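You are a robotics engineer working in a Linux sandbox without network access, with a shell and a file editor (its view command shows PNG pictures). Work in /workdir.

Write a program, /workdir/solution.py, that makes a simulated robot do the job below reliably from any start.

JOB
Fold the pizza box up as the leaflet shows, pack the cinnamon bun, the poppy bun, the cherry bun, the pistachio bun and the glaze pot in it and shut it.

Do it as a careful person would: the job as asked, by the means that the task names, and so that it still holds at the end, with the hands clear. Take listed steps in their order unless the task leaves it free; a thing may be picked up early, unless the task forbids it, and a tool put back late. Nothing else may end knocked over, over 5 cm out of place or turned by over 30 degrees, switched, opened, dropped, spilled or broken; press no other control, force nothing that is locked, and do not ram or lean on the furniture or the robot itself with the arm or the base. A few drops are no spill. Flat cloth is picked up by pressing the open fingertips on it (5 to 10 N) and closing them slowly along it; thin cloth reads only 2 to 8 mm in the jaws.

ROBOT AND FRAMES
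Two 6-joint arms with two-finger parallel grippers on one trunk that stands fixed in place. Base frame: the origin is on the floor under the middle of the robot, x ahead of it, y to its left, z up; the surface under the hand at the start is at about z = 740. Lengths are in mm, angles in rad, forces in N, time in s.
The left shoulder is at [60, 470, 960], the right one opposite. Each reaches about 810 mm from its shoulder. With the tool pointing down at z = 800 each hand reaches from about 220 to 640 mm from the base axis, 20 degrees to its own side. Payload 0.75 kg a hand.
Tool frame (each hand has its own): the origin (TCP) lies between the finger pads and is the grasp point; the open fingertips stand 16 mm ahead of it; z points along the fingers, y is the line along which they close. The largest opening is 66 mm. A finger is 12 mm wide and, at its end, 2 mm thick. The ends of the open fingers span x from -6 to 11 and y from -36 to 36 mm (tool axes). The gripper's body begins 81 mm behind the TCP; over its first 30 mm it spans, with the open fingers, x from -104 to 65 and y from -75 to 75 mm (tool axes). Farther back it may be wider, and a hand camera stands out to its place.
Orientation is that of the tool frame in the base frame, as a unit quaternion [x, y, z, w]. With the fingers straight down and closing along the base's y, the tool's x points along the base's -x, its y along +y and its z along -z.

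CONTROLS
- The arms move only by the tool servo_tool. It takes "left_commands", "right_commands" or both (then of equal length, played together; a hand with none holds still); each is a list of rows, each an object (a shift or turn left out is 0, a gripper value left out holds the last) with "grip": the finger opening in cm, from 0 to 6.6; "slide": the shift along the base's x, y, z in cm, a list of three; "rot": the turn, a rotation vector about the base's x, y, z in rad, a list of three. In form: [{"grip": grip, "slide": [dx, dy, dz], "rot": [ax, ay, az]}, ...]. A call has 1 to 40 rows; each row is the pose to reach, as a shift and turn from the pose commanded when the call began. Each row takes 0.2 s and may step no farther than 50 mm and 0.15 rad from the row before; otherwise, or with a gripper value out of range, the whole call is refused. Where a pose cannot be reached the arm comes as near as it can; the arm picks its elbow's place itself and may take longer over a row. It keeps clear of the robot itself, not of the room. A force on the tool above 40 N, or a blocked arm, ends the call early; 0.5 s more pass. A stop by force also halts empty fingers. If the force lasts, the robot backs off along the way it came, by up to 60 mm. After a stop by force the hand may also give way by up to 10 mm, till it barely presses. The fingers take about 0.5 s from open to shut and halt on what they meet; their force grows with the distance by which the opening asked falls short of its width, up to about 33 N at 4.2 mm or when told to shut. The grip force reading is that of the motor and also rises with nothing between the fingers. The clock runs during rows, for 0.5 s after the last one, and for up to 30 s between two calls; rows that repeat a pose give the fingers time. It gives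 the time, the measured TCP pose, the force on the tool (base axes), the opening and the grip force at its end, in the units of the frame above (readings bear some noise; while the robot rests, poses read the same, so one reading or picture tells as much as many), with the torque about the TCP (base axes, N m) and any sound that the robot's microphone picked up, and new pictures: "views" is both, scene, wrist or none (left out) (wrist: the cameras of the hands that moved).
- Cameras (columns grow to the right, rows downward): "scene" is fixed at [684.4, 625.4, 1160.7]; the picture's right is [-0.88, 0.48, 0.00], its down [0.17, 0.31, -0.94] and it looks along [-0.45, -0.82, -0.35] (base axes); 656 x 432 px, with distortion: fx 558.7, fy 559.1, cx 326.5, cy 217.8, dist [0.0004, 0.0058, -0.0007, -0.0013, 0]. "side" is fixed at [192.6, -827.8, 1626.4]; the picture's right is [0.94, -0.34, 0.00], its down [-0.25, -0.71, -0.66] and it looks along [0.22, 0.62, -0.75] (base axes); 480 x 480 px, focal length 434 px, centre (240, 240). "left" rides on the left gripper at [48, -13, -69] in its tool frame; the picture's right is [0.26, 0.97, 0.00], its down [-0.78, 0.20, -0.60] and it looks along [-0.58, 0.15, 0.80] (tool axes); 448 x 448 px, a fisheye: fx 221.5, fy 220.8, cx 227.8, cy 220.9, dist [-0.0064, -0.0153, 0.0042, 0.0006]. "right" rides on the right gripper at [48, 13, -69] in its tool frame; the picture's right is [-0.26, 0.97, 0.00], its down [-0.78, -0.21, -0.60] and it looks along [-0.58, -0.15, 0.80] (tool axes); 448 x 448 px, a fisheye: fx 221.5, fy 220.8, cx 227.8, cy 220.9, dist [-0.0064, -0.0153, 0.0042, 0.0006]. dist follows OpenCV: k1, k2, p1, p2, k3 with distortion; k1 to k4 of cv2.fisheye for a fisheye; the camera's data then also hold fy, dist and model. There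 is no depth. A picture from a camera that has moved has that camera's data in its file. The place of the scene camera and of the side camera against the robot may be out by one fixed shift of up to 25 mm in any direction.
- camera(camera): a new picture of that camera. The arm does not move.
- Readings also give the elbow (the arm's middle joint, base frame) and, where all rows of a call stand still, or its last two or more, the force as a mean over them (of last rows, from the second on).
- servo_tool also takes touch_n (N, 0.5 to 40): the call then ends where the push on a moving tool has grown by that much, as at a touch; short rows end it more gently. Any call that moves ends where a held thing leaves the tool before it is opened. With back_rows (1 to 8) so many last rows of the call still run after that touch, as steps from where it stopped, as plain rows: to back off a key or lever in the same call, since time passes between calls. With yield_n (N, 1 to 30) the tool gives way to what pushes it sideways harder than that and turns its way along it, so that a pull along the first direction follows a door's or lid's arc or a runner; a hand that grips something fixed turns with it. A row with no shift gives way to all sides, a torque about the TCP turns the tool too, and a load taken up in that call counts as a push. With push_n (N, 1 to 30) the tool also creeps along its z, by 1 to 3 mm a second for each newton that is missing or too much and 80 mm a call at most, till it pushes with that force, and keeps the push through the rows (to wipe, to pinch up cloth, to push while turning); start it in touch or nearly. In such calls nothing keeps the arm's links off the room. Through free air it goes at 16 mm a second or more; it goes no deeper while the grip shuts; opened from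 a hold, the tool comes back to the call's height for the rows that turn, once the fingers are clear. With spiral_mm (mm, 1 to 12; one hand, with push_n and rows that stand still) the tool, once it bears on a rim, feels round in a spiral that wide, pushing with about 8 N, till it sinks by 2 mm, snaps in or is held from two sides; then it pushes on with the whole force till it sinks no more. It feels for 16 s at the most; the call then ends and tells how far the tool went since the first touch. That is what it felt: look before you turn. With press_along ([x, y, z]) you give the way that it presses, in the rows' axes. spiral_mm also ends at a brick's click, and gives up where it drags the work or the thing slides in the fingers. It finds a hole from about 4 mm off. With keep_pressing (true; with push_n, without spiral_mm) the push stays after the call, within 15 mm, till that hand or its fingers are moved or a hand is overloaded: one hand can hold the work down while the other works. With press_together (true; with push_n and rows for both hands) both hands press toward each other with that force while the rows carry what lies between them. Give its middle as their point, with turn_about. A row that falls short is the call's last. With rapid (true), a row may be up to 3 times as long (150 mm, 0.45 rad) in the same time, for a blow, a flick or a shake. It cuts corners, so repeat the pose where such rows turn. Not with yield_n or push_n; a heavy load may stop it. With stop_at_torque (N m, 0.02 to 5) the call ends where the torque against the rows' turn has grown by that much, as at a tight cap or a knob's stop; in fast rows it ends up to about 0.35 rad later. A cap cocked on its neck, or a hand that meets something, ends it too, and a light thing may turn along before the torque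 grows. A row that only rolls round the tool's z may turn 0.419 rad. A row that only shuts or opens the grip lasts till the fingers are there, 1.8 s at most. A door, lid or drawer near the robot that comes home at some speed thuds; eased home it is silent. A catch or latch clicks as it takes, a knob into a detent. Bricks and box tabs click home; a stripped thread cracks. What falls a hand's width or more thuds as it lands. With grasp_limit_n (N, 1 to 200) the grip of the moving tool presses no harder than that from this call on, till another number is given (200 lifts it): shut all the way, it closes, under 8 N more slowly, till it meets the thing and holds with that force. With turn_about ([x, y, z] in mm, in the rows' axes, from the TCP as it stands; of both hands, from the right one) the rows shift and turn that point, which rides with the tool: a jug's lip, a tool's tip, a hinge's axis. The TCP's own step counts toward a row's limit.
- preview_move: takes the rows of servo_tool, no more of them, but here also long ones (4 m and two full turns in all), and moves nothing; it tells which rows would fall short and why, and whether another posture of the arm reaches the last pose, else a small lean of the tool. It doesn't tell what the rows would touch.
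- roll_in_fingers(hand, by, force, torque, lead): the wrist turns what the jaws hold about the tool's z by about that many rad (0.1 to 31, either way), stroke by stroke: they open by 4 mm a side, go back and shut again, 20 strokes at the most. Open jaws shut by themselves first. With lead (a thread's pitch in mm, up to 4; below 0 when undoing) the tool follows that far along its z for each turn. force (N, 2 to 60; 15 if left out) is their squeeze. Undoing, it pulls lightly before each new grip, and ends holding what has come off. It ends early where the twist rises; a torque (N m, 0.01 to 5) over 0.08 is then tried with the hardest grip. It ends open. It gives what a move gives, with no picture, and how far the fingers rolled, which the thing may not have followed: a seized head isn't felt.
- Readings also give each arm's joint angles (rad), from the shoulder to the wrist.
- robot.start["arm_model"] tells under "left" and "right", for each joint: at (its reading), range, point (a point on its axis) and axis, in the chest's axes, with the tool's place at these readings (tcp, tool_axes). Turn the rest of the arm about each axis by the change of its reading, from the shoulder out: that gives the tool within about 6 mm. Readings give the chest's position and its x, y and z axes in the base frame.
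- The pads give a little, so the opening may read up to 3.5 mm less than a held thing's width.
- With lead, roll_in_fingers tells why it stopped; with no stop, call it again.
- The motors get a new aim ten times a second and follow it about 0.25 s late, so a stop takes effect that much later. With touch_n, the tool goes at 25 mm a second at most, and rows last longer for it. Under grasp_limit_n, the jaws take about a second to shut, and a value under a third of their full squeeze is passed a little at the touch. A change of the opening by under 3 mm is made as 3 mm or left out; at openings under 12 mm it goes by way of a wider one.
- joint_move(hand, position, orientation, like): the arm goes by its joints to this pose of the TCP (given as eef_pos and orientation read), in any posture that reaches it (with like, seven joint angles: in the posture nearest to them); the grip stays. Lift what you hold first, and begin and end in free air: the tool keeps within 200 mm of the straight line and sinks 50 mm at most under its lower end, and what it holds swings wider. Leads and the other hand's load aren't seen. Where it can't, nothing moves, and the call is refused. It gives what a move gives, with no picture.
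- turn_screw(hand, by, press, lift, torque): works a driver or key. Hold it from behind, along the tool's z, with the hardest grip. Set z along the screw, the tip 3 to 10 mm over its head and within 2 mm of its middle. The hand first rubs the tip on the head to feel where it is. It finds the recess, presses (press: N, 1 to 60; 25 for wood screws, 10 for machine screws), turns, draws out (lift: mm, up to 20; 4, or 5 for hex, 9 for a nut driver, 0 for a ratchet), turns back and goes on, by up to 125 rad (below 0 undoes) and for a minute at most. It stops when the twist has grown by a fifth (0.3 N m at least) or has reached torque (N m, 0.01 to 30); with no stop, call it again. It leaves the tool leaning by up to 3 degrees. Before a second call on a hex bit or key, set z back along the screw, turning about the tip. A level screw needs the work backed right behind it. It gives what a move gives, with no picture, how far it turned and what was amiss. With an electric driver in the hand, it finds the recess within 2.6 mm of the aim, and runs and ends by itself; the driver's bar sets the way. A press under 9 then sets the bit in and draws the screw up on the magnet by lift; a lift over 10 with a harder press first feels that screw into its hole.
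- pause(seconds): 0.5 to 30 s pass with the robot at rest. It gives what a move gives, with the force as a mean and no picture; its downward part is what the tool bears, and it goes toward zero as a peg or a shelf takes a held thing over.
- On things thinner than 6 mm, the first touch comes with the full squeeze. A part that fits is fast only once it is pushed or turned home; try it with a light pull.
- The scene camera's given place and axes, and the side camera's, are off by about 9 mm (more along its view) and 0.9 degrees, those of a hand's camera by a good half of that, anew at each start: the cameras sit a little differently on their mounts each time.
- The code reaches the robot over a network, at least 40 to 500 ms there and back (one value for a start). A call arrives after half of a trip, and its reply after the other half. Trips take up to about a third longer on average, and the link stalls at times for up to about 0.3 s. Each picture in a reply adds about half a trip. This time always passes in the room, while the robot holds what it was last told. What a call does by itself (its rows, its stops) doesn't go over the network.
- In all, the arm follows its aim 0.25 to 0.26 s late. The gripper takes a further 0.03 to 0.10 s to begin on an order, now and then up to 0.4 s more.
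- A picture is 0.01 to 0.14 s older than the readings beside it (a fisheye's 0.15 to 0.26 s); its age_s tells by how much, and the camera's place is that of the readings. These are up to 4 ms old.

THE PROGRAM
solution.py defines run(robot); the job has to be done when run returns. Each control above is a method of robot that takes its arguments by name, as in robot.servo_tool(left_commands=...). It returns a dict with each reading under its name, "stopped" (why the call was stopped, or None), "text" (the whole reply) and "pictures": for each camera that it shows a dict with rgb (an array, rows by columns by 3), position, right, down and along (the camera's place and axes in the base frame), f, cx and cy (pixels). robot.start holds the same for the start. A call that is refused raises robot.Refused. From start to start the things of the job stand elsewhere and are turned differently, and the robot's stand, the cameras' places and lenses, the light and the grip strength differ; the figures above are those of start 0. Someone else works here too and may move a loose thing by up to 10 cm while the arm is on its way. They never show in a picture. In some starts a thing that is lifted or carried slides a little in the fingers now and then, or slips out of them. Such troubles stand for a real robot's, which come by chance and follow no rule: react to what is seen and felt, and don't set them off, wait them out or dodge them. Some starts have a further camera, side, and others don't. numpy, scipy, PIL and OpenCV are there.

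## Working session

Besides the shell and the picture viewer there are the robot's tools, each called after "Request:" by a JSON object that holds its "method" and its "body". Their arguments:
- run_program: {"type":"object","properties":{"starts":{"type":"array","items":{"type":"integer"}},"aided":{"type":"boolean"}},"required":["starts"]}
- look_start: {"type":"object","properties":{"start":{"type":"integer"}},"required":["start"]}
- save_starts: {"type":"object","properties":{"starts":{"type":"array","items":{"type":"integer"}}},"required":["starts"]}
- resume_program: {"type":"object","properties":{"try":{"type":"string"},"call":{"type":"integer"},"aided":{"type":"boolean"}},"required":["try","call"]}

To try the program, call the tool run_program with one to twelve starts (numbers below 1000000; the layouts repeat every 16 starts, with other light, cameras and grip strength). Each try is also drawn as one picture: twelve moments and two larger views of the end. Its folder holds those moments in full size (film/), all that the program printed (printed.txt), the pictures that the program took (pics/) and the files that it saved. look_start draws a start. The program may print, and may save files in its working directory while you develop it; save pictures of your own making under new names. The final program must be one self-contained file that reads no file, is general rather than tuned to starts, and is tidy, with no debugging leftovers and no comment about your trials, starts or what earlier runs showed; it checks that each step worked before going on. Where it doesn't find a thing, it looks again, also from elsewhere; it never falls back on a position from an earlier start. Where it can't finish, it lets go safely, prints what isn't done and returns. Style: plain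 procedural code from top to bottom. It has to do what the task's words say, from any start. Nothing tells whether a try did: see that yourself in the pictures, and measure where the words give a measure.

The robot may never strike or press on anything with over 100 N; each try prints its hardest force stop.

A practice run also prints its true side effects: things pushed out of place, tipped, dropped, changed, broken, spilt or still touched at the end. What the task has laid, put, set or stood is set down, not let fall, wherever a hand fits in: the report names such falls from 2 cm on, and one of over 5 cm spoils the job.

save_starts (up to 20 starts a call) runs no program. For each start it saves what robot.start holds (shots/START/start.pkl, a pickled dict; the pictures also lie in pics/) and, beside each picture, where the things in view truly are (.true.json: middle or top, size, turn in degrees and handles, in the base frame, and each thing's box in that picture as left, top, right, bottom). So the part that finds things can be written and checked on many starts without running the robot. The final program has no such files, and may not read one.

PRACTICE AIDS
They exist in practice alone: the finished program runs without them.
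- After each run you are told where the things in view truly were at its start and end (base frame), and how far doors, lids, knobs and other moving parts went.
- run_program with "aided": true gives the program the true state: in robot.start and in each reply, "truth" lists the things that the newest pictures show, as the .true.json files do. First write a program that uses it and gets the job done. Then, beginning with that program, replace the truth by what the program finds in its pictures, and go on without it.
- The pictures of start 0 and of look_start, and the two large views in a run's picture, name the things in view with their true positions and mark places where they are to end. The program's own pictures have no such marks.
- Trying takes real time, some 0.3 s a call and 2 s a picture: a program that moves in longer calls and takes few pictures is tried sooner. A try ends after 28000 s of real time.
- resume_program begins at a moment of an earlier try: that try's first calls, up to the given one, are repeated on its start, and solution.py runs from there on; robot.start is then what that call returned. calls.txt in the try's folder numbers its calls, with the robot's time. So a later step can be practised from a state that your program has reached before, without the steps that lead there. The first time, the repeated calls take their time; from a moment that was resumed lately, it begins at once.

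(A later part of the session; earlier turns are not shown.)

```bash
cd /workdir && sed -n 420,470p fold.py; cat main.py; cat dbg.py
```

```text
def roll_over():
    """The right hand holds the floor down while the left one does what is left to do at the front wall."""
    hold, pose = roll_hold()[0], floor_hold()[0]
    come_down(pose, 40, 30)
    follow({"right": [pose] * 3})
    if ANGLE["front wall"] < np.radians(25):
        crease_front(hold)
    if ANGLE["front wall"] < np.radians(80):
        fold_inner_wall(hold)
    else:
        left_to(hold, (0, 1.5, 75, -12), (0, 1.5, 16, -12), 36)
    stroke_home(hold)
    move("right", ARM["right"]["aim"][0] + 90 * UP)


def calibrate_left():
    """Calibrates the left hand against the box, which has to stay where the right hand saw it."""
    for _ in range(3):
        before = BOX["at"].copy()
        good = calibrate(use_hand("left"), (-120, 0), 12)
        look_at("front wall", {})
        if good and np.linalg.norm(BOX["at"] - before) < 6:
            return
    raise Stuck("the left hand's camera can't be made to agree with the right one's")


def lock_front():
    needs = [("left", 50, -96.5), ("clear", 50, -160), ("clear", 0, -160), ("right", 0, 5)]
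    NOW["clicks"] = 0
    for _ in range(6):
        make_room("front wall", needs, 0, lambda: min(roll_hold()[1], floor_hold()[1]), 20)
        calibrate_left()
        attempt(roll_over)
        if NOW["clicks"] >= 2:
            ANGLE.update({name: np.pi / 2 for name in PANELS if "front" in name or "side" in name or name in family("wall top")})
        look_at("front wall", {"front wall": (0, 96), "wall top": (40, 105), "inner wall": (0, 105)} if NOW["clicks"] < 2 else {"front wall": (40, 96)})
        if NOW["clicks"] >= 2 and ANGLE["front wall"] > np.radians(82):
            return
    raise Stuck("the front wall's tabs don't click home")


def raise_sides():
    for name in ("right side", "left side"):
        raise_flap(name, 80, 52, 11)


def turn_ears_in():
    for name in ("right front ear", "left front ear", "left back ear", "right back ear"):
        turn_ear_in(name)


def roll_front():
    raise_flap("wall top", 52, 15, 6, 37)
    checkpoint("roll")
    lock_front()


def raise_lid_flaps():
    raise_flap("flap", 78, 52, 11)
    for name in ("right wing", "left wing"):
        raise_flap(name, 84.4, 56, 11)
    raise_flap("flap", 76, 52, 11)
    make_room("front wall", [("clear", x, -118) for x in (-90, 0, 90)], 5, lid_ease, 1000, 0.3)


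def run(robot):
    steps = [("finding the blank", find_box), ("raising the sides", raise_sides), ("turning the ears in", turn_ears_in),
             ("rolling the front wall over", roll_front), ("folding the lid's wings and flap", raise_lid_flaps),
             ("packing the buns and the pot", pack), ("shutting the box", close_box)]
    begin(robot)
    draw_blank()
    try:
        while steps:
            steps[0][1]()
            steps.pop(0)
            checkpoint(steps[0][1].__name__ if steps else "end")
    except Stuck as reason:
        print("Stopped, as %s. Not done: %s." % (reason, ", ".join(words for words, _ in steps)))
    for hand in ARM:
        park(hand)

import pickle, traceback, base64, zlib, time
np.set_printoptions(precision=1,suppress=True,linewidth=200)
_pr=print
def print(*a,**k):
    with open('notes.txt','a') as f: _pr(*a,**k,file=f)
TR={};LOG=[];DB={'calls':0,'gauge':(0j,1+0j),'fresh':[],'heard':[],'tag':None,'fix':True,'cp':{}}
def alias(n):
    n=n[10:]
    return 'flap' if 'flap' in n else n.replace('lid wing','wing')
def short(n): return ''.join(w[0] for w in n.split())
class Spy:
    def __init__(s,r): s.r=r; s.start=r.start; s.Refused=r.Refused; s.got(r.start)
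    def got(s,o):
        if 'truth' in o:
            DB['fresh']=[t['name'] for t in o['truth']]
            for t in o['truth']: TR[t['name']]={**t,'call':DB['calls']}
        DB['heard']+=[l[7:] for l in o.get('text','').split('\n') if l.startswith('heard')]
    def __getattr__(s,name):
        def call(**k):
            DB['calls']+=1; o=getattr(s.r,name)(**k); s.got(o)
            if name!='camera': DB['moved']=DB['calls']
            if name=='camera' and k['camera'] in ARM:
                hand=k['camera']; p=o['pictures'][hand]
                LOG.append(dict(hand=hand,q=ARM[hand]['q'].copy(),cal=ARM[hand]['cal'].copy(),mount=ARM[hand]['mount'],tag=DB['tag'],truth=dict(TR),fresh=DB['fresh'],call=DB['calls'],gauge=DB['gauge'],
                    box=(BOX['at'].copy(),BOX['yaw']),angle=dict(ANGLE),t=NOW['reply']['time_s'],pic={**{k:v for k,v in p.items() if k!='rgb'},'png':cv2.imencode('.png',p['rgb'])[1]}))
            return o
        return call
def dump(): pickle.dump(LOG,open('log.pkl','wb')); pickle.dump(DB['cp'],open('cp.pkl','wb'))
def true_angles(): return {alias(k):t['now'] for k,t in TR.items() if 'now' in t}
def mine(p): return DB['gauge'][0]+DB['gauge'][1]*complex(*p[:2])
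def true_box(since):
    A=true_angles(); loc={'pizza box':0,'pizza box right side':91.5,'pizza box left side':-91.5,'pizza box front wall':-96.5j,'pizza box back wall':96.5j}
    if abs(A.get('back wall',0))<3 and abs(A.get('lid',0))<3: loc.update({'pizza box lid':149.7j,'pizza box lid flap':333.2j,'pizza box right lid wing':87+241.5j,'pizza box left lid wing':-87+241.5j})
    P=[(v,mine(TR[k].get('pivot',TR[k]['centre']))) for k,v in loc.items() if k in TR and TR[k]['call']>=since]
    if len(P)<2: return None
    a,b=np.array(P).T; r=((b-b.mean())*np.conj(a-a.mean())).sum(); r/=abs(r); c=b.mean()-r*a.mean()
    return np.array([c.real,c.imag,TABLE]),np.angle(r)%(2*np.pi)
def tangle(name):
    A=true_angles()
    return A.get(name,0)+(0.88*A.get('inner wall',0) if name=='wall top' and ANGLE['inner wall']<.1 else 0)
def note(tag,what=None):
    A=true_angles(); a=''
    if isinstance(what,tuple) and what[0]=='look': DB['tag']=what[1]; DB['since']=DB['calls']+1; return
    if isinstance(what,tuple) and what[0]=='thing':
        f=what[1]; G=[(k,mine(TR[k]['centre'])-complex(*f[:2])) for k in GOODS if k in TR]
        if G:
            k,e=min(G,key=lambda g:abs(g[1])); my=[n for n in THINGS if THINGS[n] is f]
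            a='%s:%.0f,%.0f,%.0f%s'%(k[:3],-e.real,-e.imag,f[2]+(14 if 'pot' in k else 12)-TR[k]['centre'][2],'' if my==[k] else '!NAME')
    elif what=='heard': a=str(DB['heard']); DB['heard']=[]
    elif not TR or what is None: pass
    elif what=='roll': a='%.0f/%.0f/%.0f'%tuple(A.get(k,0) for k in ('front wall','wall top','inner wall'))
    elif what=='lid': a=':'+'/'.join('%.0f'%A.get(k,-99) for k in ('back wall','lid','flap','right wing','left wing'))
    elif isinstance(what,tuple):
        s='right' if what[0]>0 else 'left'; a='%.0f/%.0f'%(A.get('%s %s ear'%(s,'front' if what[1]<0 else 'back'),0),A.get(s+' side',0))
    elif what=='wall top': a='=%.0f/%.0f'%(A.get('wall top',0),A.get('inner wall',0))
    else: a='=%.0f'%tangle(what)
    print(tag+a,end=' ')
_track=track
def track(views,ranges,*a,**k):
    ok=_track(views,ranges,*a,**k); LOG[-1].update(ranges=ranges,nviews=len(views),since=DB.get('since',0))
    print('\n|'+' '.join('%s %.0f'%(short(n),np.degrees(ANGLE[n]))+('(%.0f)'%tangle(n) if TR else '') for n in ranges),'f%.0f/%d'%(100*NOW['fit'][0],NOW['fit'][1]),end=' ')
    tb=true_box(DB.get('since',0)) if TR else None
    if tb:
        c=on_box(*np.mean(PANELS[DB['tag']][1],0)) if DB['tag'] in PANELS else BOX['at']
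        e=c-tb[0]-rot_z(tb[1]-BOX['yaw'])@(c-BOX['at']); print('e%.1f,%.1f,%.1f'%(e[0],e[1],np.degrees(BOX['yaw']-tb[1])),end=' ')
        if DB['fix'] and np.linalg.norm(e)>6: BOX['at'],BOX['yaw']=tb; print('FIXBOX',end=' '); ok=True
    if TR and DB['fix']:
        for n in PANELS:
            key=[k for k in TR if alias(k)==n and TR[k]['call']>=DB.get('since',0)]
            if key and n!='inner wall' and n in ranges and abs(np.degrees(ANGLE[n])-tangle(n))>(6 if n in ranges else 12): print('FIX %s %.0f>%.0f'%(short(n),np.degrees(ANGLE[n]),tangle(n)),end=' '); ANGLE[n]=np.radians(tangle(n))
    return ok
_calibrate=calibrate
def calibrate(hand,*a):
    DB['tag']='cal'; since=DB['calls']; vs=_calibrate(hand,*a); c=ARM[hand]['cal']
    print('\ncal',np.degrees(c[:6]),c[6:12],np.degrees(c[12:]),end=' ')
    if TR and hand=='right' and vs:
        DB['gauge']=(0j,1+0j); at,yaw=true_box(since); r=np.exp(1j*(BOX['yaw']-yaw)); DB['gauge']=(complex(*BOX['at'][:2])-r*complex(*at[:2]),r)
        print('gauge',BOX['at'][:2]-at[:2],'%.1f'%np.degrees(BOX['yaw']-yaw),end=' ')
    return vs
def checkpoint(tag):
    wait(0.5)
    DB['cp'][tag]=DB['calls'],zlib.compress(pickle.dumps((ARM,BOX,ANGLE,{k:np.float16(v) for k,v in CHART.items()},DB['gauge'],NOW['usual fit'])))
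    print('\nCP %s call %d t=%.0f box %d,%d y%.0f'%(tag,DB['calls'],NOW['reply']['time_s'],*BOX['at'][:2],np.degrees(BOX['yaw'])),end=' ')
def restore(robot,blob):
    NOW['robot']=robot; NOW['reply']=robot.start; NOW['usual fit']=.48; NOW['clicks']=0; draw_blank(); a,b,c,d,DB['gauge'],u=pickle.loads(zlib.decompress(base64.b64decode(blob)))
    NOW['usual fit']=float(u) if isinstance(u,(float,np.floating)) else .48; ARM.update({h:{'unsure':False,**v} for h,v in a.items()}); BOX.update(b); ANGLE.update(c); CHART.update({k:np.float32(v) for k,v in d.items()})
def er(h,tag=''):
    p,R=true_pose(h); f=lambda v:','.join('%.0f'%x for x in v); print(tag,h[0],'e',f(p-ARM[h]['aim'][0]),'F',f(NOW['reply'][h+'_force']),'w',ARM[h]['width'],end=' |')
def guarded(robot,f):
    try: f(Spy(robot))
    except Stuck as e: print('\nSTUCK',e)
    except Exception: print(traceback.format_exc()[-700:])
    dump()
def diag(name,tag=''):
    p,R=true_pose('right'); (x,y),(dx,dy)=FLAPS[name][:2]; out=box_way(dx,dy); c=on_box(x,y); w=ARM['right']['width']
    f=sorted([p+R@[3.5-5*np.tanh(12*R[2,0]),s*w/2,0] for s in (1,-1)],key=lambda v:v@out); F=np.array(NOW['reply']['right_force'])
    print('\n%s tl%.0f in %.1f,%.1f out %.1f,%.1f w%.1f g%.0f F%.0f,%.0f a%.1f'%(tag,1000*tilt_at(name),(f[0]-c)@out,f[0][2]-TABLE,(f[1]-c)@out,f[1][2]-TABLE,w,NOW['reply']['right_gripper_force'],F@out,F[2],tangle(name)),end=' ')
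```

```bash
cd /workdir && cat pack.py
```

```text
BUN, POT = 27.0, 21.5
GOODS = {"cinnamon bun": BUN, "poppy bun": BUN, "cherry bun": BUN, "pistachio bun": BUN, "glaze pot": POT}
SLOTS = dict(zip(GOODS, ((41, 42), (-41, 42), (-41, -40), (41, -40), (0, 1))))
# The logarithms of a filling's red, green and blue, less those of the dough.
FILLINGS = {"cinnamon bun": (-0.67, -0.8, -0.45), "poppy bun": (-1.1, -0.87, -0.25),
            "cherry bun": (-0.4, -0.9, -0.45), "pistachio bun": (-0.5, -0.13, -0.17)}
THINGS = {}
SPOKES = np.array([(np.cos(a), np.sin(a), 0) for a in np.arange(32) * np.pi / 16])


def round_rates(view, feet, radius, slack):
    """How well a picture shows a bun, or the pot, standing at each of these places, from -1 to 1. A bun is yellower than
    all around it; the pot's lid is a white ring round a yellow label."""
    green, blue = view["logs"][..., 1], np.where(view["free"] > 0, view["logs"][..., 2], np.nan)

    def ring(image, height, size):
        at = pixels(view, feet[:, None] + height * UP + np.asarray(size)[..., None] * SPOKES)
        return cv2.remap(np.float32(image), np.float32(at), None, cv2.INTER_LINEAR, borderValue=np.nan)

    def rate(contrast):
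        return np.nansum(np.tanh(contrast), axis=1) / np.maximum(np.isfinite(contrast).sum(1), 18)
    if radius == POT:
        label, white, around = ([ring(image, 29, size) for image in (blue, green - blue)] for size in (14.5 - slack / 2, 19.0, 22.5 + slack))
        return rate(np.min([white[0] - label[0] - 0.15, label[1] - white[1], white[0] - around[0]], 0) / 0.25)
    sight = feet + 12 * UP - eye(view)[1]
    outline = np.hypot(BUN, 15 * (sight / sight[:, 2:]) @ SPOKES.T)
    return rate((ring(green - blue, 12, outline - slack) - ring(green - blue, 12, outline + slack)) / 0.25)


def spot_round(views, radius, centre, span, heights, most=1):
    """The likeliest places of such a thing within span of a point, standing at one of these heights, each with its rating."""
    def grid(middle, reach, stride, levels):
        steps = np.arange(-reach, reach + 1e-6, stride)
        return np.stack(np.meshgrid(middle[0] + steps, middle[1] + steps, levels), -1).reshape(-1, 3)

    def rates(feet, slack):
        return np.mean([round_rates(view, feet, radius, slack) for view in views], 0)
    feet, found = grid(centre, span, 3, [np.mean(heights[:2])]), []
    rough = rates(feet, 4.5)
    for _ in range(most):
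        near = grid(feet[rough.argmax()], 5, 0.5, heights)
        rough[np.linalg.norm(feet - feet[rough.argmax()], axis=1) < 1.5 * radius] = -1
        fine = rates(near, 2.5)
        weights = np.exp((fine - fine.max()) / 0.02) * (near[:, 2] == near[fine.argmax(), 2])
        found.append((fine.max(), weights @ near / weights.sum()))
    return found


def filling(view, foot):
    """The colour of a bun's middle against that of its dough."""
    def colours(sizes):
        at = pixels(view, foot + np.concatenate([size * SPOKES + (28 - size ** 2 / 50) * UP for size in sizes]))
        return np.stack([sample(channel, at) for channel in np.moveaxis(view["logs"], -1, 0)], -1)
    middle = colours(np.arange(1, 7.1))
    return np.median(middle[middle[:, 0].argsort()[:24]], 0) - np.median(colours(np.arange(8, 21, 2)), 0)


def in_box(point, margin=0.0):
    return np.abs((point - BOX["at"]) @ rot_z(BOX["yaw"]))[:2].max() < 90 - margin


def find_goods(near):
    """Looks for the goods whose places aren't known, first near a point, then all over the table, and closely at each."""
    def taken(foot):
        return any(np.linalg.norm((foot - other)[:2]) < GOODS[name] + 12 for name, other in THINGS.items())
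    for target in [near, BOX["at"]] + [np.array([x, y, TABLE]) for y in (130, 300, -30, -330) for x in (370, 520)]:
        hand = use_hand("left" if target[1] > 0 else "right")
        wide = take_views(hand, target, [np.zeros(3)], 280)
        for radius in (BUN, POT):
            for rate, foot in spot_round(wide, radius, target, 180, [TABLE + 6], 5) if wide else []:
                missing = [name for name in GOODS if GOODS[name] == radius and name not in THINGS]
                if rate < 0.3 or not missing or taken(foot):
                    continue
                hand = use_hand("left" if foot[1] > 0 else "right")
                away = np.r_[unit(foot[:2] - SHOULDER[hand]), 0]
                views = take_views(hand, foot, [0.1 * away + side * np.cross(away, UP) for side in (0.42, -0.42)], 180)
                if views:
                    rate, foot = spot_round(views, radius, foot, 9, TABLE + np.array([CARD, 15, 27] if in_box(foot) else [0, 10, 21]))[0]
                    note("{%.2f" % rate)
                    if rate > 0.5 and not taken(foot):
                        colour = np.mean([filling(view, foot) for view in views], 0)
                        THINGS[min(missing, key=lambda name: np.linalg.norm(colour - FILLINGS.get(name, 0)))] = foot
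                        note("}", ("thing", foot))
        if len(THINGS) == len(GOODS):
            return
    raise Stuck("not to be found: " + ", ".join(name for name in GOODS if name not in THINGS))


def confirm(hand, name, foot):
    """Tells whether the hand's camera shows the thing about there. If so its place is noted, otherwise forgotten."""
    rate, THINGS[name] = spot_round([photograph(hand)], GOODS[name], foot, 6, [foot[2]])[0]
    note("(%.2f %.1f,%.1f)" % (rate, *(THINGS[name] - foot)[:2]), ("thing", THINGS[name]))
    if rate < 0.4:
        del THINGS[name]
    return name in THINGS


def clearance(points, names):
    """How far points keep from the box's walls, its lid's flaps and these goods."""
    x, y, z = ((points - BOX["at"]) @ rot_z(BOX["yaw"])).T
    walls = np.maximum(np.abs(np.maximum(np.abs(x) - 91.5, np.abs(y - 1) - 92)) - 2, z - 56)
    front = np.max([np.abs(x) - 93, np.abs(y + 93) - 5, z - 57], axis=0)
    lid = np.max([np.abs(x) - 90, 156 - y, y - 336, z - 47], axis=0)
    goods = []
    for name in names:
        aside, up = np.linalg.norm(points[:, :2] - THINGS[name][:2], axis=1) - GOODS[name], points[:, 2] - THINGS[name][2] - 29
        goods.append(np.max([aside, up, 0.7 * (aside + up + 7 * (GOODS[name] == BUN))], axis=0))
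    return np.min([walls, front, lid] + goods)


def round_grasp(name, foot, heading, lean):
    """The pose in which the pads meet a round thing a little over its middle."""
    R = tool_axes(-UP, (np.cos(heading), np.sin(heading), 0)) @ rot_y(lean)
    return foot + (16 if GOODS[name] == BUN else 20) * UP + R @ [-3.5, 0, 8], R


def rate_grasps(name, foot, width):
    """For each hand and lean, how well the best heading suits a thing that stands there, and that heading."""
    body, rated = hand_points(width), {}
    for lean in (0.0, -0.15, 0.15, -0.3, 0.3, -0.42, 0.42):
        headings = BOX["yaw"] + np.radians(np.arange(0, 360, 15))
        poses = [round_grasp(name, foot, heading, lean) for heading in headings]
        room = [min(clearance(tip + body @ R.T, set(THINGS) - {name}) + 2, 8) / 80 for tip, R in poses]
        for hand in ARM:
            rates = [min(free, leeway(hand, [(tip, R), (tip + 75 * UP, R)])) for free, (tip, R) in zip(room, poses)]
            rates = [rate - 0.003 * abs(joints_for(hand, *pose)[5]) if rate > -1 else rate for rate, pose in zip(rates, poses)]
            rated[hand, lean] = max(zip(rates, headings))
    return rated


def best_carry(pick, place):
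    """The rating, hand, lean and two headings of the best way from one rated place to another."""
    return max((min(pick[key][0], place[key][0]) - 0.02 * abs(key[1]),) + key + (pick[key][1], place[key][1]) for key in pick)


def next_carry(name, goal, spots):
    """Where to set a thing down next and how: at its goal, or else at a spot from which the other hand can take it there."""
    pick, place = rate_grasps(name, THINGS[name], OPEN), rate_grasps(name, goal, 2 * GOODS[name] + 5)
    ways = [(best_carry(pick, place)[0] + 0.02, tuple(goal), best_carry(pick, place))]
    for spot in spots if ways[0][0] < 0.04 else []:
        if all(np.linalg.norm((foot - spot)[:2]) > GOODS[other] + GOODS[name] + 10 for other, foot in THINGS.items()):
            there = rate_grasps(name, spot, OPEN)
            ways.append((min(best_carry(pick, there)[0], best_carry(there, place)[0]), tuple(spot), best_carry(pick, there)))
    rate, spot, way = max(ways)
    note("[%s %s %.3f l%.2f]" % (name[:3], way[1][0], rate, way[2]))
    if rate < -0.06:
        raise Stuck("the %s can't be reached" % name)
    return (np.array(spot),) + way[1:]


def lower(hand, tip, heights):
    for height in heights:
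        move(hand, tip + height * UP, speed=50, carrying=True)
        settle(hand, 1.5, 2)


def set_down(hand, name, foot, heading, lean):
    """Takes what the hand holds over the walls to a place, lets it go there and looks whether it stands."""
    tip, R = round_grasp(name, foot, heading, lean)
    over = tip + (TABLE + 70 - foot[2]) * UP
    travel(hand, over, R, None, over[2] + 30 * abs(lean), True)
    settle(hand)
    lower(hand, tip, (28, 8))
    move(hand, tip - 0.5 * UP, speed=20)
    follow({hand: [step(*ARM[hand]["aim"], 2 * GOODS[name] + 7)] * 4})
    move(hand, over, speed=90)
    move(hand, over, grip=OPEN)
    confirm(hand, name, foot)


def carry(name, foot, hand, lean, pick_heading, place_heading):
    """Takes a thing gently to a new place, or back if the way is barred. Afterwards it is among THINGS only if it is seen to stand."""
    tip, R = round_grasp(name, THINGS[name], pick_heading, lean)
    travel(use_hand(hand), tip + 45 * UP, R, OPEN, TABLE + 95)
    settle(hand)
    if not confirm(hand, name, THINGS[name]):
        return
    stand, soft = THINGS.pop(name), GOODS[name] == BUN
    tip = round_grasp(name, stand, pick_heading, lean)[0]
    lower(hand, tip, (20, 0))
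    follow({hand: [step(tip, R, 46 if soft else 0)] * 9}, grasp_limit_n=200 if soft else 8)
    note("w%.1f g%.1f" % (ARM[hand]["width"], NOW["reply"][hand + "_gripper_force"]))
    if not 34 < ARM[hand]["width"] < 50:
        raise Hindered
    try:
        set_down(hand, name, foot, place_heading, lean)
    except Hindered:
        if "held thing left" in NOW["reply"]["text"] or not 34 < ARM[hand]["width"] < 48:
            raise
        set_down(hand, name, stand, pick_heading, lean)


def review_box():
    """Looks into the box; goods that aren't where they are thought to be are forgotten."""
    views = take_views(use_hand("right"), on_box(0, 0), (box_way(0.3, -0.1), box_way(-0.3, -0.1)), 230)
    note("", ("look", "floor"))
    if not views or not track(views, {}):
        look_at("front wall", {})
    for name in [name for name in THINGS if views]:
        rate, THINGS[name] = spot_round(views, GOODS[name], THINGS[name], 6, [THINGS[name][2]])[0]
        note("<%.2f>" % rate, ("thing", THINGS[name]))
        if rate < 0.25:
            del THINGS[name]


def pack():
    """Sets the goods down in the box in their order, each in its slot, till all are seen there."""
    def all_in():
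        return all(name in settled and name in THINGS and in_box(THINGS[name], GOODS[name] - 4) and THINGS[name][2] < TABLE + 8 for name in GOODS)
    near, settled, spots = on_box(0, -250), set(), []
    for _ in range(30):
        if len(THINGS) < len(GOODS):
            find_goods(near)
        if all_in():
            review_box()
            if all_in():
                return
            continue
        name = next(name for name in GOODS if name not in settled or np.linalg.norm(THINGS[name] - on_box(*SLOTS[name], CARD)) > 8)
        spots += [] if in_box(THINGS[name]) else [THINGS[name]]
        note("\n")
        way = next_carry(name, on_box(*SLOTS[name], CARD), spots + [on_box(x, -40, CARD) for x in (41, -41, 0)])
        settled.discard(name)
        if attempt(carry, name, *way) and name in THINGS:
            settled.add(name)
        else:
            near = np.r_[ARM[way[1]]["aim"][0][:2], TABLE]
            THINGS.clear()
            review_box()
    raise Stuck("the box could not be packed")


def lid_point(back, lid, s, d):
    """The point s mm along the lid and d mm off its inner face, at these angles of the back wall and the lid."""
    total = back + lid
    return on_box(0, 96.5 + 53.2 * np.cos(back) + s * np.cos(total) - d * np.sin(total),
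                  1.5 + 53.2 * np.sin(back) + s * np.sin(total) + d * np.cos(total))


def shoehorn(share, out=0.0):
    """The jaws round the front wall lean outward, so that the back of the inner finger guides the lid's flap in."""
    width = 11 + 5.5 * share
    return -0.55 * share, 1.8 + 0.52 * out, 44 - 3 * share + 0.85 * out, -width / 2, width


def front_hold():
    return flap_hold("front wall", [(0, -3.4, 100, 0), (0, -3.4, 37, 0), shoehorn(1), shoehorn(1, 50)], "left")


def lid_lift():
    """The steps by which the right hand, holding a wing, swings lid and back wall up, and their leeway."""
    def plan(side):
        inward, path = ANGLE["right wing" if side > 0 else "left wing"] - np.pi / 2, []
        for back in np.radians(np.arange(0, 73, 4)):
            tilt = 0.28 * back
            across = box_way(side * np.cos(inward), -np.sin(inward) * np.sin(back), np.sin(inward) * np.cos(back))
            along = box_way(0, np.sin(tilt), -np.cos(tilt))
            R = tool_axes(along - across * (along @ across), across)
            R = R if R[:, 0] @ box_way(0, 1) > 0 else R @ rot_z(np.pi)
            path.append(step(lid_point(back, 0, 115, 32) + box_way(side * (87 - 32 * np.sin(inward)), 0) + R @ [-3.5, 0, 8], R, 0))
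        return path, leeway("right", path)
    return max((plan(side) for side in (1, -1)), key=lambda rated: rated[1])


def crease_back_wall():
    """Takes a wing lightly, so that it can turn between the fingers, and swings the lid up; it keeps a slope afterwards."""
    path = lid_lift()[0]
    come_down(path[0], 30, 35)
    follow({"right": path[:1] * 7 + path}, grasp_limit_n=8)
    note('lift', 'lid')
    wait(5)
    follow({"right": path[::-1][:10]})
    move("right", ARM["right"]["aim"][0], grip=25, hold=3)
    move("right", ARM["right"]["aim"][0] + 75 * UP)
    ANGLE["back wall"] = 0.37


def lid_push(total, gap=0.0, press=0.0):
    """The closed fingers stand against the outside of the lid; back wall and lid make that angle together.
    While the lid is steep they push low on it, or the box would tip."""
    degrees = np.degrees(total)
    tilt = np.radians(np.interp(degrees, (30, 100, 180), (45, 38, 15)))
    R = tool_axes(box_way(0, -np.sin(tilt), -np.cos(tilt)), box_way(1, 0))
    R = R if R[:, 0] @ box_way(0, -1) > 0 else R @ rot_z(np.pi)
    back, way = min(total, np.pi / 2), max(total, np.pi / 2 - tilt + 0.19)
    inset = np.interp(degrees, (85, 112, 150, 180), (20, 85, 85, 60))
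    point = lid_point(back, total - back, 183.7, -1.5 - gap) - inset * box_way(0, np.cos(way), np.sin(way))
    corner = np.interp(total + tilt, np.radians((170, 190)), (8.5, -1.5))
    return step(point - corner * R[:, 0], R, 0, -press * UP)


def lid_ease():
    return min(front_hold()[1], lid_lift()[1], leeway("right", [lid_push(total, 10) for total in np.linspace(0.3, np.pi, 8)]))


def swing_lid():
    """The left hand holds the front wall and then guides the flap in, while the right one pushes the lid over from behind."""
    hold, gripping = front_hold()[0], (0, -3.4, 37, 0)
    use_hand("left")
    left_to(hold, (0, -3.4, 75, 0), gripping, 30)
    left_through(hold, [gripping + (0,)] * 5 + [gripping + (0, 5)] * 2, grasp_limit_n=200)
    if not 5 < ARM["left"]["width"] < 14:
        raise Hindered
    if ANGLE["back wall"] < 0.2:
        crease_back_wall()
        look_at("lid", {"back wall": (0, 60), "lid": (-9, 20)}, True)
    start = ANGLE["back wall"] + ANGLE["lid"]
    if start < 0.2:
        raise Hindered
    tip, R = lid_push(start, 10)[:2]
    behind = tip + box_way(0, 45, 0)
    travel("right", behind, R, 0, behind[2] + 90)
    move("right", tip, speed=60)
    follow({"right": [lid_push(total) for total in np.linspace(start, np.radians(118), 34)]})
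    note('118', 'lid')
    left_through(hold, [gripping] * 2 + [gripping + (11,)] * 3 + [shoehorn(share) for share in np.linspace(0, 1, 8)] + [shoehorn(1)] * 2)
    for degrees in range(118, 172, 6):
        follow({"right": [lid_push(total) for total in np.radians(degrees + np.arange(1.5, 6.1, 1.5))]})
        lag = np.linalg.norm(true_pose("right")[0] - ARM["right"]["aim"][0])
        note("L%.0f" % lag, 'lid' if degrees in (130, 148, 166) else None)
        if lag > 13:
            follow({"right": [lid_push(total) for total in np.linspace(np.radians(degrees), 0.9, 20)]})
            raise Hindered
    follow({"right": [lid_push(np.radians(172), press=5)] * 3})
    left_through(hold, [shoehorn(1, out) for out in (0.1, 5, 10, 20, 35, 50)])
    note('out', 'lid')


def shut_lid():
    if ANGLE["lid"] < np.radians(66):
        swing_lid()
    else:
        come_down(lid_push(np.radians(172)), 0, 70)
    follow({"right": [lid_push(total, press=5) for total in np.radians(np.linspace(172, 180, 6))] + [lid_push(np.pi, press=10)] * 3})
    note('press', 'lid')
    wait(6)
    move("right", ARM["right"]["aim"][0] + 30 * UP, speed=30)
    note('off', 'lid')
    move("right", ARM["right"]["aim"][0] + 100 * UP, speed=80)


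def goods_in_sight():
    """Tells, from high over the front wall, whether the lid leaves the goods to be seen."""
    views = take_views(use_hand("right"), on_box(0, 0), [box_way(0, 0.15)], 350)
    rates = [spot_round(views, GOODS[name], foot, 30, [foot[2]])[0][0] for name, foot in THINGS.items() if views]
    note("sight %s" % np.round(100 * np.array(rates)))
    return sum(rate > 0.45 for rate in rates) > 1


def close_box():
    needs = [("clear", x, -125) for x in (-90, 0, 90)]
    look_at("front wall", {})
    for _ in range(4):
        if ANGLE["back wall"] < 0.2:
            make_room("front wall", needs, 5, lid_ease, -15)
        attempt(shut_lid)
        ANGLE.update({"back wall": 0.75, "lid": 0.35})  # as high as the lid may have sprung back
        if goods_in_sight():
            look_at("lid", {"back wall": (0, 75), "lid": (-6, 60)})
            continue
        ANGLE.update({name: np.pi / 2 for name in PANELS if name != "floor"})
        note("", ("look", "floor"))
        views = take_views("right", on_box(0, -40, 50), (box_way(0.7, -0.3), box_way(-0.7, -0.3)))
        if views and track(views, {"lid": (66, 93)}) and ANGLE["back wall"] + ANGLE["lid"] > np.radians(175):
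            return
    raise Stuck("the lid does not stay shut")
```

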